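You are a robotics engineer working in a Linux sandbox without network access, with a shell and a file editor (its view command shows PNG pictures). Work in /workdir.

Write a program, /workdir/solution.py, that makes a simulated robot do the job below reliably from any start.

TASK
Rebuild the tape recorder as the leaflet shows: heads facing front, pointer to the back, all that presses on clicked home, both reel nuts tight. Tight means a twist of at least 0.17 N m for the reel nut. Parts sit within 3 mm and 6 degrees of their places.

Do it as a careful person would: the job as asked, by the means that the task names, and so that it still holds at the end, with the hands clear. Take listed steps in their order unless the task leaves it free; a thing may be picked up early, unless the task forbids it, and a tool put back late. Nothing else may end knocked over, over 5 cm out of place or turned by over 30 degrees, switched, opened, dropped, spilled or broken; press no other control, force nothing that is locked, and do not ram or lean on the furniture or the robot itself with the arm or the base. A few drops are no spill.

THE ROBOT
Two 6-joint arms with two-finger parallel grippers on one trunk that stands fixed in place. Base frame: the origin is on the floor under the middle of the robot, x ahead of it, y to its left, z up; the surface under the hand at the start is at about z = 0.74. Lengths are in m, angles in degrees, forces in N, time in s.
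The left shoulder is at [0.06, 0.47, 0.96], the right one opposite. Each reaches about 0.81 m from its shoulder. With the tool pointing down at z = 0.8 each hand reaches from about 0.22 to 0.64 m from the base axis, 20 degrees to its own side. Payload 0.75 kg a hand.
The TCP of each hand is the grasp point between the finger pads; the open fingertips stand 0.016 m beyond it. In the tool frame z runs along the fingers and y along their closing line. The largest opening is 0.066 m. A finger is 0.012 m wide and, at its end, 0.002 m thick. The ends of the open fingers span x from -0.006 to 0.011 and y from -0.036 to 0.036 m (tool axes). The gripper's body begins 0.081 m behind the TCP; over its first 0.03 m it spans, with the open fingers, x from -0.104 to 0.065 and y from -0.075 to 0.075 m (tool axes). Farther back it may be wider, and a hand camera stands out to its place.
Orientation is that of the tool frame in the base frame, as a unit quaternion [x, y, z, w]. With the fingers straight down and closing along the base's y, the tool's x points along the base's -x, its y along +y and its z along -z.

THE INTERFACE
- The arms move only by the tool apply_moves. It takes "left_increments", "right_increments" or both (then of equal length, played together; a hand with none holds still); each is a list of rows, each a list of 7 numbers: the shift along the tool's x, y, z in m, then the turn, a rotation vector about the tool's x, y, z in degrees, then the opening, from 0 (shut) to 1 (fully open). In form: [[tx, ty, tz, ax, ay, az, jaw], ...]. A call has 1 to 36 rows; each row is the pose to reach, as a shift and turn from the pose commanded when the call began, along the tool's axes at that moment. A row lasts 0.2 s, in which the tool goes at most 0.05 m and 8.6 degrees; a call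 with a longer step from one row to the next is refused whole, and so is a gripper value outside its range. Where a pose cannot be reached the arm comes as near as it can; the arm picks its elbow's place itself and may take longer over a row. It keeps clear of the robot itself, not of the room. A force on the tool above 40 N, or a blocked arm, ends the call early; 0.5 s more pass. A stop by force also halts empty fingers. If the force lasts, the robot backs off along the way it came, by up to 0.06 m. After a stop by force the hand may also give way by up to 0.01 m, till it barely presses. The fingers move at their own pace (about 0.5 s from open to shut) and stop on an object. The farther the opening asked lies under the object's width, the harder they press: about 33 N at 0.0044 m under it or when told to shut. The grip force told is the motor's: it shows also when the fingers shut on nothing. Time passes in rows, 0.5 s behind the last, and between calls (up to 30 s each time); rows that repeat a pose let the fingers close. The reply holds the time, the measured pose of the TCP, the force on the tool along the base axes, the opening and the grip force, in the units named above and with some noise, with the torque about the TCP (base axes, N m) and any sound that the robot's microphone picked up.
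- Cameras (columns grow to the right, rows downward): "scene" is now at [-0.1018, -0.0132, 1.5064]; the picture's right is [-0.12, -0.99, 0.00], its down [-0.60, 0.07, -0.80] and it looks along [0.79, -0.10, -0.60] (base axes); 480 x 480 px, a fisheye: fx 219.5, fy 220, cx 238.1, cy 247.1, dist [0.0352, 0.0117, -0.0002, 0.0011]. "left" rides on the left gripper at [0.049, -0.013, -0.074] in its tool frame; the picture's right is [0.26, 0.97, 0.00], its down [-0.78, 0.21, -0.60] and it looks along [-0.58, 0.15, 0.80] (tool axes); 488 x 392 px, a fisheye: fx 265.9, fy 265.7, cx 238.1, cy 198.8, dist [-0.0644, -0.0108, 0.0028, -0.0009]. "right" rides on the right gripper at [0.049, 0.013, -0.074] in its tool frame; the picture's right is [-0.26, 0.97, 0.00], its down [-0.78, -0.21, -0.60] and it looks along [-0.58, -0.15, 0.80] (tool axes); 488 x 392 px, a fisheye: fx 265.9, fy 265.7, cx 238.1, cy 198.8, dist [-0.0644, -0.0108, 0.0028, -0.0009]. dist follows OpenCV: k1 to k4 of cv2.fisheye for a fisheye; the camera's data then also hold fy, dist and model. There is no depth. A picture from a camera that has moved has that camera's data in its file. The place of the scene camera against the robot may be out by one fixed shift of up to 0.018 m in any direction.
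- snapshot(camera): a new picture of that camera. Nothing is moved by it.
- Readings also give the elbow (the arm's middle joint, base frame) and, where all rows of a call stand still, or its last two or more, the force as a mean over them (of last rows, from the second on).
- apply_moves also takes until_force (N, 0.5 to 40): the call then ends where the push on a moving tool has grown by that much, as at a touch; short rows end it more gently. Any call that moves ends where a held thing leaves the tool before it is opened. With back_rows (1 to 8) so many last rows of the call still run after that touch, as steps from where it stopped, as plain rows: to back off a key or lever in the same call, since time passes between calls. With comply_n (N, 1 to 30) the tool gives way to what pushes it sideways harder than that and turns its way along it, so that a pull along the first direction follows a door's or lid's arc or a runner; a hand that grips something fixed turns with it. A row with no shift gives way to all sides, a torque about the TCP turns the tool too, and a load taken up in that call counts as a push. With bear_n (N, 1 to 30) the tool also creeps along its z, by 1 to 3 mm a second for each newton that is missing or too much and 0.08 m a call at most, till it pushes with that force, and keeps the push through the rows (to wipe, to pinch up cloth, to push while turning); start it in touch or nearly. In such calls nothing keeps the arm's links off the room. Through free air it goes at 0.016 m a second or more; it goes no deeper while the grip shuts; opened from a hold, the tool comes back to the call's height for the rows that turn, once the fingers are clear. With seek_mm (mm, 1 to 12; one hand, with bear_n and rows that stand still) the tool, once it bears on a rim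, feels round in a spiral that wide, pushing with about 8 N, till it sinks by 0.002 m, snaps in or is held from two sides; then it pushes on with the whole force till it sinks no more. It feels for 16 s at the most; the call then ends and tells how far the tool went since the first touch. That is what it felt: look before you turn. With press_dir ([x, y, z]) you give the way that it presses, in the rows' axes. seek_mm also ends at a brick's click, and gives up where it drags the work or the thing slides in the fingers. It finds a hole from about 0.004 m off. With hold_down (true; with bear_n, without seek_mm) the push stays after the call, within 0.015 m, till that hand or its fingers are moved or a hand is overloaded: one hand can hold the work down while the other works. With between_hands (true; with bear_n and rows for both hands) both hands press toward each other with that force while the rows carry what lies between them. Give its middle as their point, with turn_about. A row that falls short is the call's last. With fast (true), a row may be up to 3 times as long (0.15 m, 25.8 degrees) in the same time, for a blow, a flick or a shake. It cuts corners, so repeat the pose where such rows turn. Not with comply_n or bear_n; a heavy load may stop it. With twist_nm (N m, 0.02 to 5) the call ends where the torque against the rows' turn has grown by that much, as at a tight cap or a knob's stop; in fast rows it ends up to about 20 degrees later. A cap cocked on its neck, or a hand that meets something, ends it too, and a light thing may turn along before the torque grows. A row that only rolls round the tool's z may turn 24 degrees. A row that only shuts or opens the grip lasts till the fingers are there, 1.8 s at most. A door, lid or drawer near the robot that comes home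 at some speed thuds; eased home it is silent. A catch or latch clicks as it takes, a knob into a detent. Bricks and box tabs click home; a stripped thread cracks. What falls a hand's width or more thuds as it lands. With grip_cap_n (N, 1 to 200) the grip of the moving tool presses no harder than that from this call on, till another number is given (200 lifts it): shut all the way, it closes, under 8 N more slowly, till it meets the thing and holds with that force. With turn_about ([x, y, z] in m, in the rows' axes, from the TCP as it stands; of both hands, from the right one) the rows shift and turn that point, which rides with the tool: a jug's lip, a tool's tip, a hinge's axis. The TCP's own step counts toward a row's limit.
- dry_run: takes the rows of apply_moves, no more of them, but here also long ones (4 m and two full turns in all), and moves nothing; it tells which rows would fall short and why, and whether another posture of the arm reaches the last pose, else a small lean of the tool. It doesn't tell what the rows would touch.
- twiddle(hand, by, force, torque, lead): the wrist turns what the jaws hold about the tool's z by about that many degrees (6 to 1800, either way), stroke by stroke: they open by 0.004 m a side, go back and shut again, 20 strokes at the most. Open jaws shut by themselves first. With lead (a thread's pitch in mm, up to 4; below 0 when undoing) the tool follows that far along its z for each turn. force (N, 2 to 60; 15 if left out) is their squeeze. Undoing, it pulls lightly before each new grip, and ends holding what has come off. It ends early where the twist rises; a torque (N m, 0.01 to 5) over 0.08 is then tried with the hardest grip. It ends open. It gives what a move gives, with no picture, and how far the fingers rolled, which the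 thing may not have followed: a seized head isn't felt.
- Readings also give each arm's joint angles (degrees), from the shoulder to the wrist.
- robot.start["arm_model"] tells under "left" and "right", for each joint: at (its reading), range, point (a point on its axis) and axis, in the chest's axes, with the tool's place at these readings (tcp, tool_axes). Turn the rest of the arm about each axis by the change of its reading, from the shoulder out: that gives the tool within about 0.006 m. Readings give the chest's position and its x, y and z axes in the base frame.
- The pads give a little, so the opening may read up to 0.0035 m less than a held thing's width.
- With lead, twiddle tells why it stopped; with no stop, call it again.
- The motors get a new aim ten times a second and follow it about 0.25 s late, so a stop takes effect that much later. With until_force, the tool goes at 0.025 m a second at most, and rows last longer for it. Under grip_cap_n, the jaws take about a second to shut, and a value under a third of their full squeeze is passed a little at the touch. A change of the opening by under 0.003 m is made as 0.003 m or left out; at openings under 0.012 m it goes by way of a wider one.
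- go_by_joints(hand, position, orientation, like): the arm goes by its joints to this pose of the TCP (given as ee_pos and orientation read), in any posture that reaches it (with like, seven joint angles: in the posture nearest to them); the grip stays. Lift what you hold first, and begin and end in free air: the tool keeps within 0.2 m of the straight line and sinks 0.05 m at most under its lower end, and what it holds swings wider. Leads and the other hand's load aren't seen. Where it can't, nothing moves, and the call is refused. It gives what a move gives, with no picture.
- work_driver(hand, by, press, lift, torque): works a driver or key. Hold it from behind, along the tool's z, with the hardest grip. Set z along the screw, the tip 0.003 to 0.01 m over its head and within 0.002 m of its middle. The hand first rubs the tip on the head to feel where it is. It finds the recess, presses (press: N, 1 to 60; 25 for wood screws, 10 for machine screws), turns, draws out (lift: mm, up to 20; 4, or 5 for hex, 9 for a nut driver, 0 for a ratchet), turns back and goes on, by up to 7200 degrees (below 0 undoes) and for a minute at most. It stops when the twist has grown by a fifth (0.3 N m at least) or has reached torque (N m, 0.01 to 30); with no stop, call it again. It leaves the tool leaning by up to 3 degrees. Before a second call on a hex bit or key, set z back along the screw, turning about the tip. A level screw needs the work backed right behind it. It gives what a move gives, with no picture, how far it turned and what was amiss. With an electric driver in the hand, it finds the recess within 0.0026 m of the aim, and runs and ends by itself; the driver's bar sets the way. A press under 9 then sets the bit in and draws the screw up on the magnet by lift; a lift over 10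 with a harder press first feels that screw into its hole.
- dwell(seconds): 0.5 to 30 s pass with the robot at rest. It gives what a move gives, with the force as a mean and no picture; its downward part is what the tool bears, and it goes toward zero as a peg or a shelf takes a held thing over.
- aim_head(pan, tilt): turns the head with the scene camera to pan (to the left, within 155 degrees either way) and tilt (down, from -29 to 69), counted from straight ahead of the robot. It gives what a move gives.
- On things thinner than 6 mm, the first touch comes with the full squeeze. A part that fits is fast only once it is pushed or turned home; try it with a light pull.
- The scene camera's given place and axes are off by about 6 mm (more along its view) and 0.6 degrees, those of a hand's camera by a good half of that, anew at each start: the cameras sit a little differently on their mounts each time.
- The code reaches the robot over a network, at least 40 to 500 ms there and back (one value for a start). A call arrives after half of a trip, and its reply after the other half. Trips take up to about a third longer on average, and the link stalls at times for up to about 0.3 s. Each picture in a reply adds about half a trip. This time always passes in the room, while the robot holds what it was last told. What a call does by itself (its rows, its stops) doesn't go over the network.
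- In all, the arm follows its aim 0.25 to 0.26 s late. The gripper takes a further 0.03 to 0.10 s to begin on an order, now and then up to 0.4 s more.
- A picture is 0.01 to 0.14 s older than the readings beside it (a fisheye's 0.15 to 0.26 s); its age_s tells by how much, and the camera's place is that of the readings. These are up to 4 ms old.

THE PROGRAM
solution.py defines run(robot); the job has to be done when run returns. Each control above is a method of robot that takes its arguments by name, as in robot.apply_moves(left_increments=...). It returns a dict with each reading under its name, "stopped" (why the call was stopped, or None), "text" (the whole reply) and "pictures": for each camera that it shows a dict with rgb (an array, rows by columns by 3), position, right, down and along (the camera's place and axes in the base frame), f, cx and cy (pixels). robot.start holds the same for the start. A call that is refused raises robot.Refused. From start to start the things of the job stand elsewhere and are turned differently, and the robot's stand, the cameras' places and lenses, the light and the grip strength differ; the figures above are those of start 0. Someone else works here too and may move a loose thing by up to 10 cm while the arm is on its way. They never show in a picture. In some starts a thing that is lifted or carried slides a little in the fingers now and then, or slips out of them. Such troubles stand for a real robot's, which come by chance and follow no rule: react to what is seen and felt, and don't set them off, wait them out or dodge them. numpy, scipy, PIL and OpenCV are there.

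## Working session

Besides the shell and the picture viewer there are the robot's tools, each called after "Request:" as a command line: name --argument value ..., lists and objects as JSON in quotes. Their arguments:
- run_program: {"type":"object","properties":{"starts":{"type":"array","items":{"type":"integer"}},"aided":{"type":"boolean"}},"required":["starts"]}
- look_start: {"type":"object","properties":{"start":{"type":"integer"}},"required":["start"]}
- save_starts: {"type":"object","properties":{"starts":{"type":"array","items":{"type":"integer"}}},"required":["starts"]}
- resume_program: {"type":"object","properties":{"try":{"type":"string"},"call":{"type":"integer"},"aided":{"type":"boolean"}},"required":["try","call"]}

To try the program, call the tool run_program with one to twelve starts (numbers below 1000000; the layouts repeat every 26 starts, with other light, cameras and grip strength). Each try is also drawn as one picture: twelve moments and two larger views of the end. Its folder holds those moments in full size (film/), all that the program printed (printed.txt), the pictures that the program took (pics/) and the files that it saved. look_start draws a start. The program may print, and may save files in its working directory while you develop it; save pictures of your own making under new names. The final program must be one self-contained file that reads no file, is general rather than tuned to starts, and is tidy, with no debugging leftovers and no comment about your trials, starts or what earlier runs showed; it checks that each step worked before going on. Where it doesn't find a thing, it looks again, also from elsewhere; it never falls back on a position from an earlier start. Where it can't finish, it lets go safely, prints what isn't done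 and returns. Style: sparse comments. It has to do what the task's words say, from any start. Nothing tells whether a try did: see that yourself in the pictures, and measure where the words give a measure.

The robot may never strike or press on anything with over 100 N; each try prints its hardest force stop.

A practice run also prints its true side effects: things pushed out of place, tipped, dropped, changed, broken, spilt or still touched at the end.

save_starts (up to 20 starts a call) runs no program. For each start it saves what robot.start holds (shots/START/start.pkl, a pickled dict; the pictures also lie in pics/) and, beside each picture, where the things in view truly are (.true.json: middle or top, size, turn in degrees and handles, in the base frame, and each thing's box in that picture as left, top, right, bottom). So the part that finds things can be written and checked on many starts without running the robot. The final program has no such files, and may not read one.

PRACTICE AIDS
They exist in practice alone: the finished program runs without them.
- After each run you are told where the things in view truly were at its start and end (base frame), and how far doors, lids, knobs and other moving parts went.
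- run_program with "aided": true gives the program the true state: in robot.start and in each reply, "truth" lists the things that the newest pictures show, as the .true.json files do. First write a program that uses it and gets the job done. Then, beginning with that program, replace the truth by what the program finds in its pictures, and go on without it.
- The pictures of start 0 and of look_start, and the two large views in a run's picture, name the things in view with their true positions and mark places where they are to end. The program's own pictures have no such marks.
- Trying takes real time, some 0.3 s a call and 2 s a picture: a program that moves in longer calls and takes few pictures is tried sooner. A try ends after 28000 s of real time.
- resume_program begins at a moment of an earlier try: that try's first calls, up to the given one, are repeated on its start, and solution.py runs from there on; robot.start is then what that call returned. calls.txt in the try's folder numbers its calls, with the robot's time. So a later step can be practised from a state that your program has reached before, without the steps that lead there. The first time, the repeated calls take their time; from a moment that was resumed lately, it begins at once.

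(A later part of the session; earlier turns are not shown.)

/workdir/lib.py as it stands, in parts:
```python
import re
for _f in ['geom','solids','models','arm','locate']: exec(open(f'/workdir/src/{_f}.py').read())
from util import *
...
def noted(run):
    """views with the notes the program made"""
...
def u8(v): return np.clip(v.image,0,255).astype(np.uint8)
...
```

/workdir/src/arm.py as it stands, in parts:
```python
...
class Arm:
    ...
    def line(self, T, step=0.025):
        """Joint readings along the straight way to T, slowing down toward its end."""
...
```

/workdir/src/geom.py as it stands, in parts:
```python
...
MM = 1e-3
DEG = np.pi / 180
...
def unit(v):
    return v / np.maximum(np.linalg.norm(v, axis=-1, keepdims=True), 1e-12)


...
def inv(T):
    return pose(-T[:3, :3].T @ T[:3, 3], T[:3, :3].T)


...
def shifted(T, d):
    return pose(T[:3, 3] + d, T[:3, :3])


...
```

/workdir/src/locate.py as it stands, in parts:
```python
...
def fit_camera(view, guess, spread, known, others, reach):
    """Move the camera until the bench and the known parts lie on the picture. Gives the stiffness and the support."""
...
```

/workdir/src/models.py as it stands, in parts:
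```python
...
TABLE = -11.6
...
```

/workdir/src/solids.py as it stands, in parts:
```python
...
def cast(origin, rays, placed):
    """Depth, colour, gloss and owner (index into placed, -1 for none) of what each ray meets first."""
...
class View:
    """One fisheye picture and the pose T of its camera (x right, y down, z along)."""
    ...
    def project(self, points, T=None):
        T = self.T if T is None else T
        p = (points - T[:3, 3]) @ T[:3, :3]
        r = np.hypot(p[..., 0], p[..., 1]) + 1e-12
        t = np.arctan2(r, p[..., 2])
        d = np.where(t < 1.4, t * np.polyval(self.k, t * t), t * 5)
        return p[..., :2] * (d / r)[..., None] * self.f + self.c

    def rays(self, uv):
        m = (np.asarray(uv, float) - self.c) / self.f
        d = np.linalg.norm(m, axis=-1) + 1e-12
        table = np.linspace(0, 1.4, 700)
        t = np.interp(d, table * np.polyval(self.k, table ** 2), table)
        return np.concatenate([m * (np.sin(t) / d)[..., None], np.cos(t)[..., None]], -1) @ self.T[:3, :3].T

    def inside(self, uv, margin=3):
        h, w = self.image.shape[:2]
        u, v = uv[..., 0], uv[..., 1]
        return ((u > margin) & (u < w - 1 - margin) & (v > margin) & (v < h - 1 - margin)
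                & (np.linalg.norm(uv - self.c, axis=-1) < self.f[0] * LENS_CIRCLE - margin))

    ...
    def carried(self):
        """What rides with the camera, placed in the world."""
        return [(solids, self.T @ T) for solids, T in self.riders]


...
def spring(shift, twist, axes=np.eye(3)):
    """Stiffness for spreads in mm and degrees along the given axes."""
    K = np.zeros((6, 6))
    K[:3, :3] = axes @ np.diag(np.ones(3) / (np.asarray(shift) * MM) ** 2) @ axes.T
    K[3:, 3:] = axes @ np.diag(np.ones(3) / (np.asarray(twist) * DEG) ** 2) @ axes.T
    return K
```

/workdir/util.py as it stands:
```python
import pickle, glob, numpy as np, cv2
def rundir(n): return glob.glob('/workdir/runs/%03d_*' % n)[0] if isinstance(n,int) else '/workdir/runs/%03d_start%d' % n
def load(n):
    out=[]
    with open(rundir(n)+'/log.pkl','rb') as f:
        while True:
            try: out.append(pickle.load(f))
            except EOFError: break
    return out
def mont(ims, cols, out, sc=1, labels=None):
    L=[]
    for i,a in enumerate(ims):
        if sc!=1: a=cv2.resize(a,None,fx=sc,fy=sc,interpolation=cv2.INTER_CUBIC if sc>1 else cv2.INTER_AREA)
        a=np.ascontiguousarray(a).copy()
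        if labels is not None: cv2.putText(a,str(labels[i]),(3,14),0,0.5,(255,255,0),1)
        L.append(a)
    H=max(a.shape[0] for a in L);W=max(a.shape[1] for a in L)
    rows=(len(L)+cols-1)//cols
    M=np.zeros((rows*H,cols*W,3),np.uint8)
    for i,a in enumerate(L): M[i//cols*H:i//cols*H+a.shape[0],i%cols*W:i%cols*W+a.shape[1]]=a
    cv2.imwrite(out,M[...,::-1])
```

Request:
run_program --starts '[0,1,2,3,6,8,11,12,13,14,17,19]' --aided true

```text
start 0: the program ran to its end; ended at 123 s after 63 calls; force stops 0; side effects: none; picture: runs/009_start0/film.png
truly, at the start (base frame, m): guide roller middle [0.326, 0.126, 0.758], turned 139.0 degrees; guide roller middle [0.378, -0.23, 0.758], turned 173.0 degrees; rubber pinch roller middle [0.386, -0.134, 0.758], turned -13.0 degrees; reel platform middle [0.603, 0.327, 0.757], turned -5.0 degrees; reel platform middle [0.305, -0.246, 0.757], turned -42.0 degrees; red tape reel middle [0.542, 0.443, 0.765], turned -110.0 degrees; empty silver reel middle [0.543, -0.193, 0.765], turned -70.0 degrees; black erase head middle [0.447, 0.417, 0.759], turned 32.0 degrees; red record head middle [0.422, 0.377, 0.766], turned -90.0 degrees; blue play head middle [0.422, 0.453, 0.766], turned -90.0 degrees; head cover middle [0.291, 0.285, 0.758], turned -101.0 degrees; roller cap middle [0.527, -0.061, 0.756], turned 76.0 degrees; roller cap middle [0.311, 0.014, 0.756], turned -33.0 degrees; roller cap middle [0.448, -0.236, 0.756], turned -58.0 degrees; speed knob middle [0.264, 0.064, 0.751], turned 87.0 degrees; reel nut middle [0.332, -0.095, 0.758], turned -90.0 degrees
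truly, at the end (base frame, m): guide roller middle [0.378, -0.23, 0.758], turned 173.0 degrees; rubber pinch roller middle [0.386, -0.134, 0.758], turned -13.0 degrees; reel platform middle [0.603, 0.327, 0.757], turned -5.0 degrees; reel platform middle [0.305, -0.246, 0.757], turned -42.0 degrees; red tape reel middle [0.542, 0.443, 0.765], turned -110.0 degrees; empty silver reel middle [0.543, -0.193, 0.765], turned -70.0 degrees; black erase head middle [0.447, 0.417, 0.759], turned 32.0 degrees; red record head middle [0.422, 0.377, 0.766], turned -90.0 degrees; blue play head middle [0.422, 0.453, 0.766], turned -90.0 degrees; head cover middle [0.291, 0.285, 0.758], turned -101.0 degrees; roller cap middle [0.527, -0.061, 0.756], turned 76.0 degrees; roller cap middle [0.448, -0.236, 0.756], turned -58.0 degrees; speed knob middle [0.264, 0.064, 0.751], turned 87.0 degrees; reel nut middle [0.332, -0.095, 0.758], turned -90.0 degrees; reel nut middle [0.332, -0.157, 0.758], turned -90.0 degrees; tape recorder deck middle [0.477, 0.125, 0.803], turned -90.0 degrees
real 170 cpu 3 calls 63

start 1: the program ran to its end; ended at 125 s after 69 calls; force stops 0; side effects: none; picture: runs/009_start1/film.png
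truly, at the start (base frame, m): guide roller middle [0.608, -0.214, 0.758], turned -19.0 degrees; guide roller middle [0.418, -0.202, 0.758], turned 85.0 degrees; rubber pinch roller middle [0.268, -0.194, 0.753], turned 154.0 degrees; reel platform middle [0.552, 0.179, 0.757], turned -90.0 degrees; reel platform middle [0.373, -0.366, 0.757], turned -55.0 degrees; red tape reel middle [0.543, 0.293, 0.765], turned -110.0 degrees; empty silver reel middle [0.543, -0.343, 0.765], turned -70.0 degrees; black erase head middle [0.422, 0.265, 0.766], turned -90.0 degrees; red record head middle [0.422, 0.227, 0.766], turned -90.0 degrees; blue play head middle [0.397, 0.307, 0.759], turned 25.0 degrees; head cover middle [0.287, 0.219, 0.758], turned -88.0 degrees; roller cap middle [0.33, 0.003, 0.756], turned -62.0 degrees; roller cap middle [0.278, -0.253, 0.756], turned 12.0 degrees; roller cap middle [0.281, -0.073, 0.756], turned -29.0 degrees; speed knob middle [0.253, 0.094, 0.751], turned 50.0 degrees; reel nut middle [0.332, -0.245, 0.758], turned -90.0 degrees
truly, at the end (base frame, m): guide roller middle [0.608, -0.214, 0.758], turned -19.0 degrees; guide roller middle [0.418, -0.202, 0.758], turned 85.0 degrees; rubber pinch roller middle [0.268, -0.194, 0.753], turned 154.0 degrees; reel platform middle [0.552, 0.179, 0.757], turned -90.0 degrees; reel platform middle [0.373, -0.366, 0.757], turned -55.0 degrees; red tape reel middle [0.543, 0.293, 0.765], turned -110.0 degrees; empty silver reel middle [0.543, -0.343, 0.765], turned -70.0 degrees; black erase head middle [0.422, 0.265, 0.766], turned -90.0 degrees; red record head middle [0.422, 0.227, 0.766], turned -90.0 degrees; blue play head middle [0.397, 0.307, 0.759], turned 25.0 degrees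; head cover middle [0.287, 0.219, 0.758], turned -88.0 degrees; roller cap middle [0.33, 0.003, 0.756], turned -62.0 degrees; roller cap middle [0.278, -0.253, 0.756], turned 12.0 degrees; roller cap middle [0.281, -0.073, 0.756], turned -29.0 degrees; speed knob middle [0.253, 0.094, 0.751], turned 50.0 degrees; reel nut middle [0.332, -0.245, 0.758], turned -90.0 degrees
real 189 cpu 4 calls 69

start 2: the program ran to its end; ended at 156 s after 69 calls; force stops 0; side effects: none; picture: runs/009_start2/film.png
truly, at the start (base frame, m): guide roller middle [0.373, -0.125, 0.758], turned 89.0 degrees; guide roller middle [0.375, -0.308, 0.758], turned -63.0 degrees; rubber pinch roller middle [0.319, -0.187, 0.754], turned 98.0 degrees; reel platform middle [0.653, 0.237, 0.757], turned -86.0 degrees; reel platform middle [0.706, -0.148, 0.746], turned 137.0 degrees; red tape reel middle [0.593, 0.343, 0.765], turned -110.0 degrees; empty silver reel middle [0.593, -0.293, 0.765], turned -70.0 degrees; black erase head middle [0.472, 0.315, 0.766], turned -90.0 degrees; red record head middle [0.472, 0.277, 0.766], turned -90.0 degrees; blue play head middle [0.472, 0.353, 0.766], turned -90.0 degrees; head cover middle [0.374, 0.147, 0.758], turned 87.0 degrees; roller cap middle [0.318, 0.022, 0.747], turned 81.0 degrees; roller cap middle [0.303, -0.122, 0.745], turned 77.0 degrees; roller cap middle [0.492, -0.332, 0.756], turned 25.0 degrees; speed knob middle [0.31, 0.268, 0.751], turned -99.0 degrees; reel nut middle [0.4, -0.184, 0.758], turned 97.0 degrees
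truly, at the end (base frame, m): guide roller middle [0.373, -0.125, 0.758], turned 89.0 degrees; guide roller middle [0.375, -0.308, 0.758], turned -63.0 degrees; rubber pinch roller middle [0.319, -0.187, 0.754], turned 98.0 degrees; reel platform middle [0.653, 0.237, 0.757], turned -86.0 degrees; reel platform middle [0.706, -0.148, 0.746], turned 137.0 degrees; red tape reel middle [0.593, 0.343, 0.765], turned -110.0 degrees; empty silver reel middle [0.593, -0.293, 0.765], turned -70.0 degrees; black erase head middle [0.472, 0.315, 0.766], turned -90.0 degrees; red record head middle [0.472, 0.277, 0.766], turned -90.0 degrees; blue play head middle [0.472, 0.353, 0.766], turned -90.0 degrees; head cover middle [0.374, 0.147, 0.758], turned 87.0 degrees; roller cap middle [0.303, -0.122, 0.745], turned 77.0 degrees; speed knob middle [0.31, 0.268, 0.751], turned -99.0 degrees; reel nut middle [0.4, -0.184, 0.758], turned 97.0 degrees; reel nut middle [0.398, -0.252, 0.758], turned -94.0 degrees; teal job board middle [0.497, 0.025, 0.753], turned -90.0 degrees
real 202 cpu 4 calls 69

start 3: the program ran to its end; ended at 156 s after 69 calls; force stops 0; side effects: none; picture: runs/009_start3/film.png
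truly, at the start (base frame, m): guide roller middle [0.414, -0.205, 0.758], turned -157.0 degrees; guide roller middle [0.382, -0.07, 0.758], turned 125.0 degrees; rubber pinch roller middle [0.526, -0.248, 0.758], turned -112.0 degrees; reel platform middle [0.602, 0.179, 0.757], turned -90.0 degrees; reel platform middle [0.684, -0.23, 0.753], turned 179.0 degrees; red tape reel middle [0.592, 0.293, 0.765], turned -110.0 degrees; empty silver reel middle [0.593, -0.343, 0.765], turned -70.0 degrees; black erase head middle [0.472, 0.265, 0.766], turned -90.0 degrees; red record head middle [0.472, 0.227, 0.766], turned -90.0 degrees; blue play head middle [0.472, 0.303, 0.766], turned -90.0 degrees; head cover middle [0.37, 0.151, 0.758], turned 97.0 degrees; roller cap middle [0.363, -0.013, 0.756], turned 12.0 degrees; roller cap middle [0.302, -0.37, 0.745], turned -134.0 degrees; roller cap middle [0.358, -0.401, 0.756], turned 123.0 degrees; speed knob middle [0.304, 0.121, 0.749], turned 177.0 degrees; reel nut middle [0.37, -0.227, 0.758], turned 127.0 degrees
truly, at the end (base frame, m): guide roller middle [0.414, -0.205, 0.758], turned -157.0 degrees; guide roller middle [0.382, -0.07, 0.758], turned 125.0 degrees; reel platform middle [0.602, 0.179, 0.757], turned -90.0 degrees; reel platform middle [0.684, -0.23, 0.753], turned 179.0 degrees; empty silver reel middle [0.593, -0.343, 0.765], turned -70.0 degrees; head cover middle [0.37, 0.151, 0.758], turned 97.0 degrees; roller cap middle [0.363, -0.013, 0.756], turned 12.0 degrees; roller cap middle [0.302, -0.37, 0.745], turned -134.0 degrees; roller cap middle [0.358, -0.401, 0.756], turned 123.0 degrees; speed knob middle [0.304, 0.121, 0.749], turned 177.0 degrees; reel nut middle [0.37, -0.227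, 0.758], turned 127.0 degrees; reel nut middle [0.382, -0.307, 0.758], turned -90.0 degrees; teal job board middle [0.497, -0.025, 0.753], turned -90.0 degrees; tape recorder deck middle [0.527, -0.025, 0.803], turned -90.0 degrees
real 206 cpu 3 calls 69

start 6: the program ran to its end; ended at 136 s after 69 calls; force stops 0; side effects: none; picture: runs/009_start6/film.png
truly, at the start (base frame, m): guide roller middle [0.448, -0.259, 0.758], turned 33.0 degrees; guide roller middle [0.302, -0.127, 0.747], turned -164.0 degrees; rubber pinch roller middle [0.396, -0.374, 0.753], turned 125.0 degrees; reel platform middle [0.602, 0.229, 0.757], turned -90.0 degrees; reel platform middle [0.321, -0.223, 0.755], turned 93.0 degrees; red tape reel middle [0.593, 0.343, 0.765], turned -110.0 degrees; empty silver reel middle [0.593, -0.293, 0.765], turned -70.0 degrees; black erase head middle [0.472, 0.315, 0.766], turned -90.0 degrees; red record head middle [0.472, 0.277, 0.766], turned -90.0 degrees; blue play head middle [0.472, 0.353, 0.766], turned -90.0 degrees; head cover middle [0.352, 0.223, 0.758], turned -120.0 degrees; roller cap middle [0.6, -0.187, 0.756], turned -180.0 degrees; roller cap middle [0.346, -0.322, 0.756], turned 48.0 degrees; speed knob middle [0.479, 0.436, 0.751], turned 1.0 degrees; reel nut middle [0.382, -0.195, 0.758], turned -90.0 degrees; reel nut middle [0.382, -0.257, 0.758], turned -90.0 degrees
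truly, at the end (base frame, m): guide roller middle [0.302, -0.127, 0.747], turned -164.0 degrees; rubber pinch roller middle [0.396, -0.374, 0.753], turned 125.0 degrees; reel platform middle [0.602, 0.229, 0.757], turned -90.0 degrees; reel platform middle [0.321, -0.223, 0.755], turned 93.0 degrees; red tape reel middle [0.593, 0.343, 0.765], turned -110.0 degrees; empty silver reel middle [0.593, -0.293, 0.765], turned -70.0 degrees; black erase head middle [0.472, 0.315, 0.766], turned -90.0 degrees; blue play head middle [0.472, 0.353, 0.766], turned -90.0 degrees; head cover middle [0.352, 0.223, 0.758], turned -120.0 degrees; roller cap middle [0.724, -0.336, 0.745], turned 155.0 degrees; roller cap middle [0.346, -0.322, 0.756], turned 48.0 degrees; speed knob middle [0.479, 0.436, 0.751], turned 1.0 degrees; reel nut middle [0.382, -0.195, 0.758], turned -90.0 degrees; reel nut middle [0.382, -0.257, 0.758], turned -90.0 degrees; tape recorder deck middle [0.527, 0.025, 0.803], turned -90.0 degrees; teal job board middle [0.497, 0.025, 0.753], turned -90.0 degrees
real 183 cpu 4 calls 69

start 8: the program ran to its end; ended at 118 s after 63 calls; force stops 0; side effects: none; picture: runs/009_start8/film.png
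truly, at the start (base frame, m): guide roller middle [0.262, 0.108, 0.747], turned 116.0 degrees; guide roller middle [0.439, -0.081, 0.758], turned 3.0 degrees; rubber pinch roller middle [0.267, -0.098, 0.753], turned -40.0 degrees; reel platform middle [0.314, 0.255, 0.757], turned 3.0 degrees; reel platform middle [0.607, -0.088, 0.757], turned -3.0 degrees; red tape reel middle [0.543, 0.443, 0.765], turned -110.0 degrees; empty silver reel middle [0.543, -0.193, 0.765], turned -70.0 degrees; black erase head middle [0.422, 0.415, 0.766], turned -90.0 degrees; red record head middle [0.422, 0.377, 0.766], turned -90.0 degrees; blue play head middle [0.422, 0.453, 0.766], turned -90.0 degrees; head cover middle [0.355, 0.466, 0.758], turned -105.0 degrees; roller cap middle [0.289, -0.026, 0.756], turned -56.0 degrees; roller cap middle [0.344, -0.189, 0.756], turned 52.0 degrees; speed knob middle [0.265, 0.392, 0.754], turned -16.0 degrees; reel nut middle [0.315, -0.076, 0.758], turned -57.0 degrees; reel nut middle [0.314, -0.147, 0.758], turned 114.0 degrees
truly, at the end (base frame, m): guide roller middle [0.439, -0.081, 0.758], turned 3.0 degrees; rubber pinch roller middle [0.267, -0.098, 0.753], turned -40.0 degrees; reel platform middle [0.314, 0.255, 0.757], turned 3.0 degrees; reel platform middle [0.607, -0.088, 0.757], turned -3.0 degrees; red tape reel middle [0.543, 0.443, 0.765], turned -110.0 degrees; empty silver reel middle [0.543, -0.193, 0.765], turned -70.0 degrees; black erase head middle [0.422, 0.415, 0.766], turned -90.0 degrees; blue play head middle [0.422, 0.453, 0.766], turned -90.0 degrees; head cover middle [0.355, 0.466, 0.758], turned -105.0 degrees; roller cap middle [0.344, -0.189, 0.756], turned 52.0 degrees; speed knob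 middle [0.265, 0.392, 0.754], turned -16.0 degrees; reel nut middle [0.315, -0.076, 0.758], turned -57.0 degrees; reel nut middle [0.314, -0.147, 0.758], turned 114.0 degrees; teal job board middle [0.447, 0.125, 0.753], turned -90.0 degrees; tape recorder deck middle [0.477, 0.125, 0.803], turned -90.0 degrees; valve carton middle [0.512, -0.808, 0.752], turned -10.0 degrees
real 174 cpu 3 calls 63

start 11: the program ran to its end; ended at 172 s after 76 calls; force stops 0; side effects: none; picture: runs/009_start11/film.png
truly, at the start (base frame, m): guide roller middle [0.474, -0.187, 0.758], turned 129.0 degrees; guide roller middle [0.341, -0.174, 0.758], turned 94.0 degrees; rubber pinch roller middle [0.695, -0.14, 0.747], turned -43.0 degrees; reel platform middle [0.346, 0.224, 0.757], turned -14.0 degrees; reel platform middle [0.346, 0.03, 0.757], turned -148.0 degrees; red tape reel middle [0.592, 0.393, 0.765], turned -110.0 degrees; empty silver reel middle [0.593, -0.243, 0.765], turned -70.0 degrees; black erase head middle [0.446, 0.365, 0.759], turned -131.0 degrees; red record head middle [0.454, 0.306, 0.759], turned -133.0 degrees; blue play head middle [0.452, 0.431, 0.759], turned 30.0 degrees; head cover middle [0.406, 0.43, 0.758], turned -93.0 degrees; roller cap middle [0.44, -0.311, 0.756], turned 145.0 degrees; roller cap middle [0.407, -0.168, 0.756], turned -45.0 degrees; speed knob middle [0.493, 0.449, 0.76], turned 100.0 degrees; reel nut middle [0.363, -0.134, 0.758], turned 58.0 degrees; reel nut middle [0.382, -0.207, 0.758], turned -90.0 degrees
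truly, at the end (base frame, m): guide roller middle [0.341, -0.174, 0.758], turned 94.0 degrees; rubber pinch roller middle [0.695, -0.14, 0.747], turned -43.0 degrees; reel platform middle [0.346, 0.224, 0.757], turned -14.0 degrees; reel platform middle [0.346, 0.03, 0.757], turned -148.0 degrees; red tape reel middle [0.592, 0.393, 0.765], turned -110.0 degrees; empty silver reel middle [0.593, -0.243, 0.765], turned -70.0 degrees; black erase head middle [0.446, 0.365, 0.759], turned -131.0 degrees; red record head middle [0.454, 0.306, 0.759], turned -133.0 degrees; blue play head middle [0.452, 0.431, 0.759], turned 30.0 degrees; head cover middle [0.406, 0.43, 0.758], turned -93.0 degrees; roller cap middle [0.677, -0.356, 0.745], turned -93.0 degrees; roller cap middle [0.407, -0.168, 0.756], turned -45.0 degrees; speed knob middle [0.493, 0.449, 0.76], turned 100.0 degrees; reel nut middle [0.363, -0.134, 0.758], turned 58.0 degrees; reel nut middle [0.382, -0.207, 0.758], turned -90.0 degrees; tape recorder deck middle [0.527, 0.075, 0.803], turned -90.0 degrees
real 237 cpu 5 calls 76

start 12: the program ran to its end; ended at 177 s after 82 calls; force stops 0; side effects: none; picture: runs/009_start12/film.png
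truly, at the start (base frame, m): guide roller middle [0.344, -0.081, 0.758], turned 79.0 degrees; guide roller middle [0.447, -0.315, 0.758], turned -55.0 degrees; rubber pinch roller middle [0.318, -0.278, 0.753], turned -116.0 degrees; reel platform middle [0.47, 0.341, 0.752], turned -57.0 degrees; reel platform middle [0.333, -0.417, 0.757], turned 0.0 degrees; red tape reel middle [0.593, 0.243, 0.765], turned -110.0 degrees; empty silver reel middle [0.593, -0.393, 0.765], turned -70.0 degrees; black erase head middle [0.472, 0.215, 0.766], turned -90.0 degrees; red record head middle [0.472, 0.177, 0.766], turned -90.0 degrees; blue play head middle [0.456, 0.276, 0.759], turned -78.0 degrees; head cover middle [0.362, 0.162, 0.758], turned -23.0 degrees; roller cap middle [0.428, -0.402, 0.756], turned -78.0 degrees; roller cap middle [0.305, -0.222, 0.745], turned 9.0 degrees; speed knob middle [0.692, 0.249, 0.749], turned -78.0 degrees; reel nut middle [0.382, -0.295, 0.758], turned -90.0 degrees; reel nut middle [0.387, -0.368, 0.758], turned 112.0 degrees
truly, at the end (base frame, m): guide roller middle [0.344, -0.081, 0.758], turned 79.0 degrees; guide roller middle [0.447, -0.315, 0.758], turned -55.0 degrees; rubber pinch roller middle [0.318, -0.278, 0.753], turned -116.0 degrees; reel platform middle [0.47, 0.341, 0.752], turned -57.0 degrees; reel platform middle [0.333, -0.417, 0.757], turned 0.0 degrees; red tape reel middle [0.593, 0.243, 0.765], turned -110.0 degrees; empty silver reel middle [0.593, -0.393, 0.765], turned -70.0 degrees; black erase head middle [0.472, 0.215, 0.766], turned -90.0 degrees; blue play head middle [0.456, 0.276, 0.759], turned -78.0 degrees; head cover middle [0.362, 0.162, 0.758], turned -23.0 degrees; roller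 cap middle [0.428, -0.402, 0.756], turned -78.0 degrees; roller cap middle [0.305, -0.222, 0.745], turned 9.0 degrees; speed knob middle [0.692, 0.249, 0.749], turned -78.0 degrees; reel nut middle [0.382, -0.295, 0.758], turned -90.0 degrees; reel nut middle [0.387, -0.368, 0.758], turned 112.0 degrees; tape recorder deck middle [0.527, -0.075, 0.803], turned -90.0 degrees
real 248 cpu 4 calls 82

start 13: the program ran to its end; ended at 176 s after 71 calls; force stops 0; side effects: none; picture: runs/009_start13/film.png
truly, at the start (base frame, m): guide roller middle [0.465, -0.14, 0.758], turned 33.0 degrees; guide roller middle [0.309, 0.005, 0.75], turned -89.0 degrees; rubber pinch roller middle [0.694, -0.129, 0.747], turned 170.0 degrees; reel platform middle [0.355, 0.133, 0.757], turned 81.0 degrees; reel platform middle [0.584, -0.125, 0.757], turned -144.0 degrees; red tape reel middle [0.593, 0.393, 0.765], turned -110.0 degrees; empty silver reel middle [0.593, -0.243, 0.765], turned -70.0 degrees; black erase head middle [0.472, 0.365, 0.766], turned -90.0 degrees; red record head middle [0.445, 0.326, 0.759], turned -68.0 degrees; blue play head middle [0.472, 0.403, 0.766], turned -90.0 degrees; head cover middle [0.368, 0.421, 0.758], turned -27.0 degrees; roller cap middle [0.389, 0.186, 0.756], turned -97.0 degrees; roller cap middle [0.318, -0.049, 0.745], turned 27.0 degrees; roller cap middle [0.454, -0.277, 0.756], turned -52.0 degrees; speed knob middle [0.356, 0.258, 0.76], turned 32.0 degrees; reel nut middle [0.382, -0.145, 0.758], turned -90.0 degrees
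truly, at the end (base frame, m): guide roller middle [0.465, -0.14, 0.758], turned 33.0 degrees; rubber pinch roller middle [0.694, -0.129, 0.747], turned 170.0 degrees; reel platform middle [0.355, 0.133, 0.757], turned 81.0 degrees; reel platform middle [0.584, -0.125, 0.757], turned -144.0 degrees; red tape reel middle [0.593, 0.393, 0.765], turned -110.0 degrees; empty silver reel middle [0.593, -0.243, 0.765], turned -70.0 degrees; black erase head middle [0.472, 0.365, 0.766], turned -90.0 degrees; red record head middle [0.445, 0.326, 0.759], turned -68.0 degrees; blue play head middle [0.472, 0.403, 0.766], turned -90.0 degrees; head cover middle [0.368, 0.421, 0.758], turned -27.0 degrees; roller cap middle [0.318, -0.049, 0.745], turned 27.0 degrees; speed knob middle [0.356, 0.258, 0.76], turned 32.0 degrees; reel nut middle [0.382, -0.145, 0.758], turned -90.0 degrees; reel nut middle [0.396, -0.222, 0.758], turned 179.0 degrees; tape recorder deck middle [0.527, 0.075, 0.803], turned -90.0 degrees; teal job board middle [0.497, 0.075, 0.753], turned -90.0 degrees
real 210 cpu 5 calls 71

start 14: the program ran to its end; ended at 135 s after 69 calls; force stops 0; side effects: none; picture: runs/009_start14/film.png
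truly, at the start (base frame, m): guide roller middle [0.342, -0.109, 0.758], turned 106.0 degrees; guide roller middle [0.544, -0.155, 0.758], turned -5.0 degrees; rubber pinch roller middle [0.694, -0.26, 0.747], turned 15.0 degrees; reel platform middle [0.362, 0.064, 0.757], turned -161.0 degrees; reel platform middle [0.321, -0.321, 0.755], turned -13.0 degrees; red tape reel middle [0.593, 0.343, 0.765], turned -110.0 degrees; empty silver reel middle [0.593, -0.293, 0.765], turned -70.0 degrees; black erase head middle [0.472, 0.315, 0.766], turned -90.0 degrees; red record head middle [0.472, 0.277, 0.766], turned -90.0 degrees; blue play head middle [0.488, 0.375, 0.759], turned -140.0 degrees; head cover middle [0.387, 0.244, 0.758], turned -34.0 degrees; roller cap middle [0.497, -0.301, 0.756], turned 180.0 degrees; roller cap middle [0.465, -0.193, 0.756], turned -40.0 degrees; speed knob middle [0.694, 0.337, 0.749], turned 100.0 degrees; reel nut middle [0.382, -0.195, 0.758], turned -90.0 degrees; reel nut middle [0.382, -0.257, 0.758], turned -90.0 degrees
truly, at the end (base frame, m): guide roller middle [0.342, -0.109, 0.758], turned 106.0 degrees; reel platform middle [0.362, 0.064, 0.757], turned -161.0 degrees; reel platform middle [0.321, -0.321, 0.755], turned -13.0 degrees; red tape reel middle [0.593, 0.343, 0.765], turned -110.0 degrees; empty silver reel middle [0.593, -0.293, 0.765], turned -70.0 degrees; black erase head middle [0.472, 0.315, 0.766], turned -90.0 degrees; red record head middle [0.472, 0.277, 0.766], turned -90.0 degrees; blue play head middle [0.488, 0.375, 0.759], turned -140.0 degrees; head cover middle [0.387, 0.244, 0.758], turned -34.0 degrees; roller cap middle [0.465, -0.193, 0.756], turned -40.0 degrees; speed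 knob middle [0.694, 0.337, 0.749], turned 100.0 degrees; reel nut middle [0.382, -0.195, 0.758], turned -90.0 degrees; reel nut middle [0.382, -0.257, 0.758], turned -90.0 degrees; tape recorder deck middle [0.527, 0.025, 0.803], turned -90.0 degrees; teal job board middle [0.497, 0.025, 0.753], turned -90.0 degrees
real 188 cpu 3 calls 69

start 17: the program ran to its end; ended at 136 s after 70 calls; force stops 0; side effects: none; picture: runs/009_start17/film.png
truly, at the start (base frame, m): guide roller middle [0.376, -0.137, 0.758], turned 11.0 degrees; guide roller middle [0.268, -0.204, 0.75], turned 90.0 degrees; rubber pinch roller middle [0.381, -0.288, 0.758], turned 178.0 degrees; reel platform middle [0.474, 0.271, 0.757], turned -103.0 degrees; reel platform middle [0.437, -0.237, 0.757], turned 90.0 degrees; red tape reel middle [0.542, 0.393, 0.765], turned -110.0 degrees; empty silver reel middle [0.543, -0.243, 0.765], turned -70.0 degrees; black erase head middle [0.434, 0.365, 0.766], turned -96.0 degrees; red record head middle [0.422, 0.327, 0.766], turned -90.0 degrees; blue play head middle [0.422, 0.403, 0.766], turned -90.0 degrees; head cover middle [0.356, 0.322, 0.758], turned 81.0 degrees; roller cap middle [0.327, 0.129, 0.756], turned -33.0 degrees; roller cap middle [0.648, -0.158, 0.745], turned 80.0 degrees; roller cap middle [0.312, 0.075, 0.756], turned 61.0 degrees; speed knob middle [0.279, 0.42, 0.76], turned 168.0 degrees; reel nut middle [0.326, -0.164, 0.758], turned 125.0 degrees
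truly, at the end (base frame, m): guide roller middle [0.376, -0.137, 0.758], turned 11.0 degrees; guide roller middle [0.268, -0.204, 0.75], turned 90.0 degrees; rubber pinch roller middle [0.381, -0.288, 0.758], turned 178.0 degrees; reel platform middle [0.474, 0.271, 0.757], turned -103.0 degrees; reel platform middle [0.437, -0.237, 0.757], turned 90.0 degrees; red tape reel middle [0.542, 0.393, 0.765], turned -110.0 degrees; empty silver reel middle [0.543, -0.243, 0.765], turned -70.0 degrees; black erase head middle [0.434, 0.365, 0.766], turned -96.0 degrees; red record head middle [0.422, 0.327, 0.766], turned -90.0 degrees; blue play head middle [0.422, 0.403, 0.766], turned -90.0 degrees; head cover middle [0.356, 0.322, 0.758], turned 81.0 degrees; speed knob middle [0.279, 0.42, 0.76], turned 168.0 degrees; reel nut middle [0.326, -0.164, 0.758], turned 125.0 degrees; reel nut middle [0.332, -0.207, 0.758], turned -90.0 degrees; teal job board middle [0.447, 0.075, 0.753], turned -90.0 degrees; tape recorder deck middle [0.477, 0.075, 0.803], turned -90.0 degrees
real 192 cpu 3 calls 70

start 19: the program ran to its end; ended at 137 s after 63 calls; force stops 0; side effects: none; picture: runs/009_start19/film.png
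truly, at the start (base frame, m): guide roller middle [0.305, -0.089, 0.758], turned -103.0 degrees; guide roller middle [0.298, -0.236, 0.758], turned 94.0 degrees; rubber pinch roller middle [0.324, -0.352, 0.758], turned -4.0 degrees; reel platform middle [0.552, 0.179, 0.757], turned -90.0 degrees; reel platform middle [0.307, -0.45, 0.746], turned -176.0 degrees; red tape reel middle [0.542, 0.293, 0.765], turned -110.0 degrees; empty silver reel middle [0.543, -0.343, 0.765], turned -70.0 degrees; black erase head middle [0.422, 0.265, 0.766], turned -90.0 degrees; red record head middle [0.422, 0.227, 0.766], turned -90.0 degrees; head cover middle [0.339, 0.16, 0.758], turned -8.0 degrees; roller cap middle [0.493, -0.48, 0.745], turned 160.0 degrees; roller cap middle [0.645, -0.333, 0.745], turned 87.0 degrees; roller cap middle [0.42, -0.28, 0.756], turned -154.0 degrees; speed knob middle [0.324, 0.058, 0.76], turned -133.0 degrees; reel nut middle [0.332, -0.245, 0.758], turned -90.0 degrees; reel nut middle [0.332, -0.307, 0.758], turned -90.0 degrees
truly, at the end (base frame, m): guide roller middle [0.305, -0.089, 0.758], turned -103.0 degrees; guide roller middle [0.298, -0.236, 0.758], turned 94.0 degrees; rubber pinch roller middle [0.324, -0.352, 0.758], turned -4.0 degrees; reel platform middle [0.552, 0.179, 0.757], turned -90.0 degrees; reel platform middle [0.307, -0.45, 0.746], turned -176.0 degrees; red tape reel middle [0.542, 0.293, 0.765], turned -110.0 degrees; empty silver reel middle [0.543, -0.343, 0.765], turned -70.0 degrees; black erase head middle [0.422, 0.265, 0.766], turned -90.0 degrees; red record head middle [0.422, 0.227, 0.766], turned -90.0 degrees; blue play head middle [0.451, 0.307, 0.759], turned -79.0 degrees; head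 cover middle [0.339, 0.16, 0.758], turned -8.0 degrees; roller cap middle [0.493, -0.48, 0.745], turned 160.0 degrees; roller cap middle [0.645, -0.333, 0.745], turned 87.0 degrees; roller cap middle [0.42, -0.28, 0.756], turned -154.0 degrees; speed knob middle [0.324, 0.058, 0.76], turned -133.0 degrees; reel nut middle [0.332, -0.245, 0.758], turned -90.0 degrees
real 186 cpu 3 calls 63
```

```bash
cd /workdir; cut -c1-200 runs/009_start11/out.txt; cat runs/009_*/out.txt | grep -c "sup 0.00"; cat runs/009_*/out.txt | grep -o "sup 0\.[0-9]" | sort | uniq -c
```

```text
left 0.7215778189167252
right 0.6796625265806756
3 left [-170.    0.    0.] cost -0.4 ray [ 0.42 -0.01 -0.91] miss [-0.45  2.96 -3.01] sup 0.68 corr [ 1.45  0.01 -3.1  -0.06 -0.41 -0.02]
5 left [-180.  150.    0.] cost -0.3 ray [ 0.4  -0.12 -0.91] miss [-0.59 -2.27  0.05] sup 0.74 corr [-0.17  0.08 -1.14  0.16  0.25 -0.2 ]
7 left [-180.  290.    0.] cost -0.3 ray [ 0.4  -0.12 -0.91] miss [ 1.69 -0.9   0.9 ] sup 0.78 corr [ 0.28 -0.27  1.28 -0.14  0.31 -0.24]
9 left [-170.  420.    0.] cost -0.2 ray [ 0.4  -0.12 -0.91] miss [-1.09  1.56 -0.4 ] sup 0.62 corr [ 0.23 -4.39 -1.76 -0.22 -0.07  0.4 ]
11 left [-40. 400.   0.] cost -0.2 ray [ 0.29 -0.3  -0.91] miss [-1.28 -0.04 -0.41] sup 0.75 corr [-2.31 -0.83  2.4   0.44  0.11  0.02]
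13 left [110. 380.   0.] cost 0.0 ray [ 0.1  -0.41 -0.91] miss [ 1.55 -2.86  0.72] sup 0.79 corr [ 0.02  0.41 -2.22 -0.04 -0.02 -0.02]
15 left [130. 230.   0.] cost 0.4 ray [ 0.29 -0.3  -0.91] miss [-0.88  0.84  1.26] sup 0.86 corr [ 0.36  1.86  0.02  0.05 -0.1  -0.02]
17 left [-20. 230.   0.] cost -0.2 ray [ 0.1  -0.41 -0.91] miss [-0.4   0.73 -1.04] sup 0.86 corr [ 0.72  0.38  0.61 -0.2   0.25 -0.02]
19 left [-170.    0.    0.] cost 0.0 ray [ 0.29 -0.3  -0.91] miss [ 1.68 -0.33  0.68] sup 0.67 corr [-0.73 -1.29 -2.81 -0.23 -0.6   0.09]
22 right [-180. -150.    0.] cost 0.3 ray [ 0.35  0.17 -0.92] miss [-0.19 -2.01  0.15] sup 0.73 corr [ 0.89 -3.   -4.67  0.19 -0.38  0.27]
24 right [-180. -290.    0.] cost -0.3 ray [ 0.35  0.17 -0.92] miss [-2.59  2.08 -0.01] sup 0.77 corr [ 4.27 -0.4   0.25 -0.09  0.22  0.08]
26 right [-170. -420.    0.] cost -0.3 ray [ 0.35  0.17 -0.92] miss [ 0.23 -0.16 -0.29] sup 0.73 corr [ 0.52  4.21 -2.58  0.23  0.06 -0.07]
28 right [ -40. -400.    0.] cost -0.2 ray [ 0.22  0.32 -0.92] miss [-0.44 -0.24 -1.78] sup 0.77 corr [-1.94  0.67  0.66 -0.11 -0.04 -0.09]
30 right [ 110. -380.    0.] cost 0.1 ray [ 0.22  0.32 -0.92] miss [-0.72  1.14  0.35] sup 0.76 corr [ 0.6  -0.21 -1.48 -0.    0.04  0.02]
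32 right [ 130. -230.    0.] cost 0.5 ray [ 0.39  0.41 -0.82] miss [ 1.82 -1.25  0.21] sup 0.84 corr [-0.4  -2.34  0.9  -0.11 -0.24 -0.22]
34 right [ -20. -230.    0.] cost -0.3 ray [ 0.13  0.37 -0.92] miss [ 0.72 -2.54  0.95] sup 0.82 corr [-0.7   0.19 -0.35  0.21  0.18  0.19]
36 right [ 150.5 -431.    -6.3] cost 0.5 ray [ 0.39  0.41 -0.82] miss [-1.16  0.16  0.28] sup 0.72 corr [ 1.11  0.43 -3.33  0.12 -0.19 -0.17]
38 right [ 150.5 -431.    -6.3] cost 1.3 ray [-0.13  0.17 -0.98] miss [-0.26 -0.43  1.63] sup 0.00 corr [0. 0. 0. 0. 0. 0.]
40 right [ -86.5 -386.     4.7] cost -0.1 ray [ 0.03  0.39 -0.92] miss [-0.13 -1.64 -0.56] sup 0.65 corr [-1.13  2.01  2.95 -0.27  0.5   0.18]
42 right [ -86.5 -386.     4.7] cost 1.0 ray [ 0.39 -0.03 -0.92] miss [-0.38  0.99  0.7 ] sup 0.73 corr [-0.48 -3.52 -0.1  -0.01 -0.22 -0.19]
44 right [ 168.5 -215.    -4.3] cost 1.2 ray [ 0.07  0.25 -0.96] miss [1.16 1.31 1.22] sup 0.00 corr [0. 0. 0. 0. 0. 0.]
47 right [ 168.5 -215.    -4.3] cost 3.3 ray [ 0.69  0.25 -0.68] miss [ 0.12 -2.15  2.26] sup 0.57 corr [ 1.51  1.21 -1.14  0.09 -0.12 -0.05]
49 right [-163.5 -209.     6.7] cost -0.2 ray [ 0.3   0.25 -0.92] miss [-0.47  0.8  -3.28] sup 0.64 corr [ 0.65 -1.73  0.4   0.27  0.37  0.6 ]
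51 right [-163.5 -209.     6.7] cost 1.2 ray [ 0.25 -0.3  -0.92] miss [ 1.13  0.98 -0.19] sup 0.83 corr [-1.59  1.9  -0.31 -0.38 -0.09 -0.56]
54 left [-72.5 231.    7.7] cost 0.3 ray [ 0.29 -0.3  -0.91] miss [-1.51  0.03 -1.34] sup 0.78 corr [-0.8   1.4   2.85  0.17  0.48 -0.03]
56 left [-72.5 231.    7.7] cost 1.0 ray [-0.3  -0.29 -0.91] miss [-0.06 -0.33  0.76] sup 0.71 corr [ 0.89 -1.39 -0.65  0.12  0.19 -0.21]
58 left [-72.5 231.    7.7] cost 1.8 ray [ 0.3   0.29 -0.91] miss [ 1.46 -0.06  2.45] sup 0.81 corr [-1.51  0.88  0.29 -0.03 -0.25  0.14]
60 left [-80.5 290.    7.7] cost 0.1 ray [ 0.4  -0.12 -0.91] miss [-0.85  0.02 -0.98] sup 0.70 corr [ 0.95  0.05  0.45 -0.05  0.1   0.09]
62 left [-80.5 290.    7.7] cost 0.8 ray [-0.12 -0.4  -0.91] miss [-0.47  0.18 -0.4 ] sup 0.79 corr [ 0.49 -0.49 -0.64  0.06  0.12 -0.11]
64 left [-80.5 290.    7.7] cost 2.0 ray [ 0.01  0.42 -0.91] miss [ 1.04 -0.17 -0.32] sup 0.81 corr [-1.63  0.02  0.07  0.03 -0.28  0.18]
66 left [-74.5 356.    7.7] cost 0.1 ray [-0.05 -0.21 -0.98] miss [-1.92 -0.55 -0.07] sup 0.62 corr [-0.1   0.17  0.02  0.07  0.06 -0.05]
68 left [-74.5 356.    7.7] cost 0.9 ray [ 0.37  0.2  -0.91] miss [-0.07 -0.55  1.16] sup 0.69 corr [0.84 0.37 0.01 0.14 0.13 0.21]
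70 left [-74.5 356.    7.7] cost 1.7 ray [ 0.38 -0.46 -0.8 ] miss [ 0.27  0.91 -0.17] sup 0.61 corr [ 0.53  0.68  0.5  -0.14 -0.08 -0.25]
72 left [-33.5 374.    8.7] cost -0.3 ray [ 0.1  -0.41 -0.91] miss [-0.64 -1.07 -1.13] sup 0.71 corr [ 1.17 -3.08 -0.9   0.04  0.18 -0.06]
74 left [-33.5 374.    8.7] cost 1.1 ray [ 0.41  0.1  -0.91] miss [0.05 0.46 1.47] sup 0.68 corr [-1.48  2.92  0.4   0.2   0.07  0.22]
76 left [-33.5 374.    8.7] cost 1.5 ray [-0.36  0.22 -0.91] miss [ 0.76 -1.19 -1.08] sup 0.75 corr [ 0.   -1.06 -0.31 -0.15 -0.14 -0.08]
B [0.53 0.09 0.75]
10
     10 sup 0.0
     27 sup 0.5
     73 sup 0.6
    148 sup 0.7
    122 sup 0.8
     16 sup 0.9
```

```bash
cd /workdir && sed -i "s/\['geom','solids','models','arm','locate'\]/['geom','solids','models','arm','locate','plan']/" lib.py && cat > t1.py <<'E'
from lib import *
def ortho(V,z,sc=1.0):
    x,y=np.meshgrid(np.arange(420,-300,-1/sc),np.arange(640,-640,-1/sc),indexing='ij')
    P=np.stack([x,y,x*0+z],-1)*MM
    acc=np.zeros(P.shape);W=np.zeros(x.shape)
    for v in V:
        h,w=v.image.shape[:2]
        uv=np.stack(np.meshgrid(np.arange(0,w,2),np.arange(0,h,2)),-1)
        free=(cast(v.T[:3,3],v.rays(uv.reshape(-1,2)),v.carried())[3].reshape(uv.shape[:2])<0).astype(np.float32)
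        free=cv2.erode(cv2.resize(free,(w,h)),np.ones((9,9)))
        q=v.project(P).astype(np.float32)
        f=cv2.remap(free,q[...,0],q[...,1],cv2.INTER_LINEAR)*v.inside(q,8)
        wt=f*(0.2/np.linalg.norm(P-v.T[:3,3],axis=-1))**16
        acc+=cv2.remap(v.image,q[...,0],q[...,1],cv2.INTER_LINEAR)*wt[...,None];W+=wt
    im=(acc/(W[...,None]+1e-12)).clip(0,255).astype(np.uint8)
    for xx in range(-200,401,100): cv2.line(im,(0,int((420-xx)*sc)),(15,int((420-xx)*sc)),(255,255,0)); cv2.putText(im,str(xx),(18,int((420-xx)*sc)),0,.4,(255,255,0))
    for yy in range(-600,601,100): cv2.line(im,(int((640-yy)*sc),0),(int((640-yy)*sc),15),(255,255,0)); cv2.putText(im,str(yy),(int((640-yy)*sc),26),0,.4,(255,255,0))
    return im
mont([ortho([v for v in noted((9,s)) if v.label=='survey'],TABLE,.72) for s in (0,2,11,12,17,19)],2,'v/a.png')
E
python t1.py
```

```text
(no output)
```

View /workdir/v/a.png

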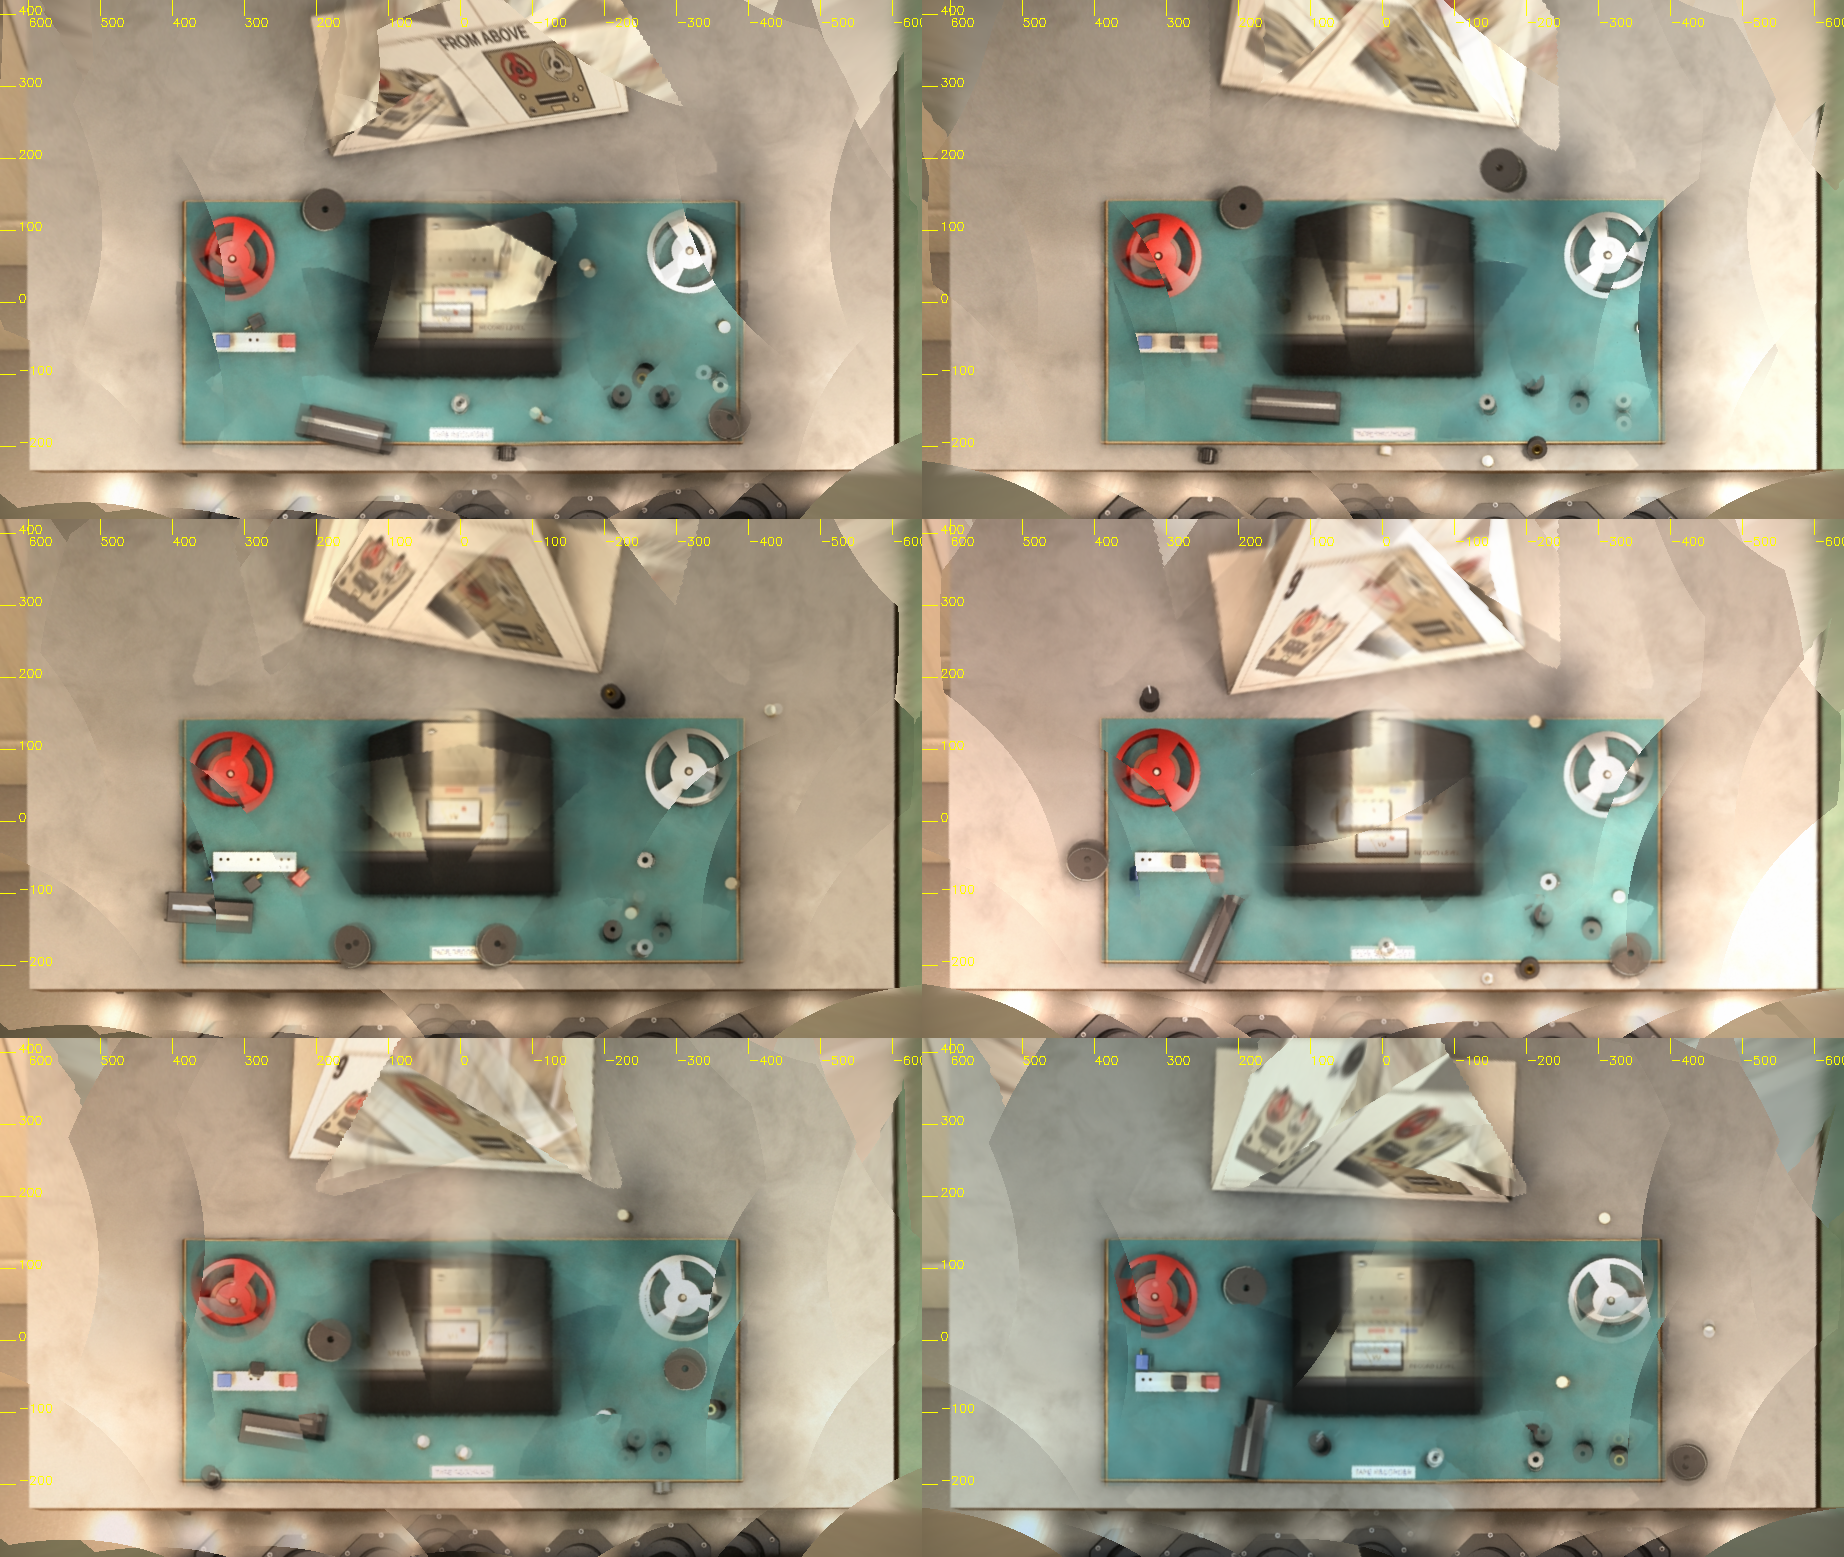

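```bash
cd /workdir && cat > t1.py <<'E'
from lib import *
from scipy.optimize import least_squares
st=pickle.load(open('shots/0/start.pkl','rb'))
v=View(st['pictures']['scene']); O=np.array([0.4765,0.125,0.7513]); v.T=shifted(v.T,-O)
fit_camera(v,v.T.copy(),np.linalg.inv(spring(15,1)),[],[],10)
a,b=np.array([205,180,TABLE]),np.array([265,-232,TABLE]); n=unit(np.cross(Z,b-a))
def f(p):
    up=p[0]*(np.cos(p[1])*Z+np.sin(p[1])*n)
    return (v.project(np.array([a+up,b+up])*MM)-[[142,218.5],[227,207]]).ravel()
r=least_squares(f,[300,.3]);print(r.x,r.x[1]/DEG,r.fun,n)
ims=[u8(x)[::-1,::-1] for x in noted((9,0)) if x.label=='survey']
mont(ims[4:8]+ims[12:16],4,'v/a.png')
E
python t1.py
```

```text
[306.08   0.47] 27.20487009458269 [-0.46  0.69 -0.68 -0.55] [ 0.99  0.14 -0.  ]
```

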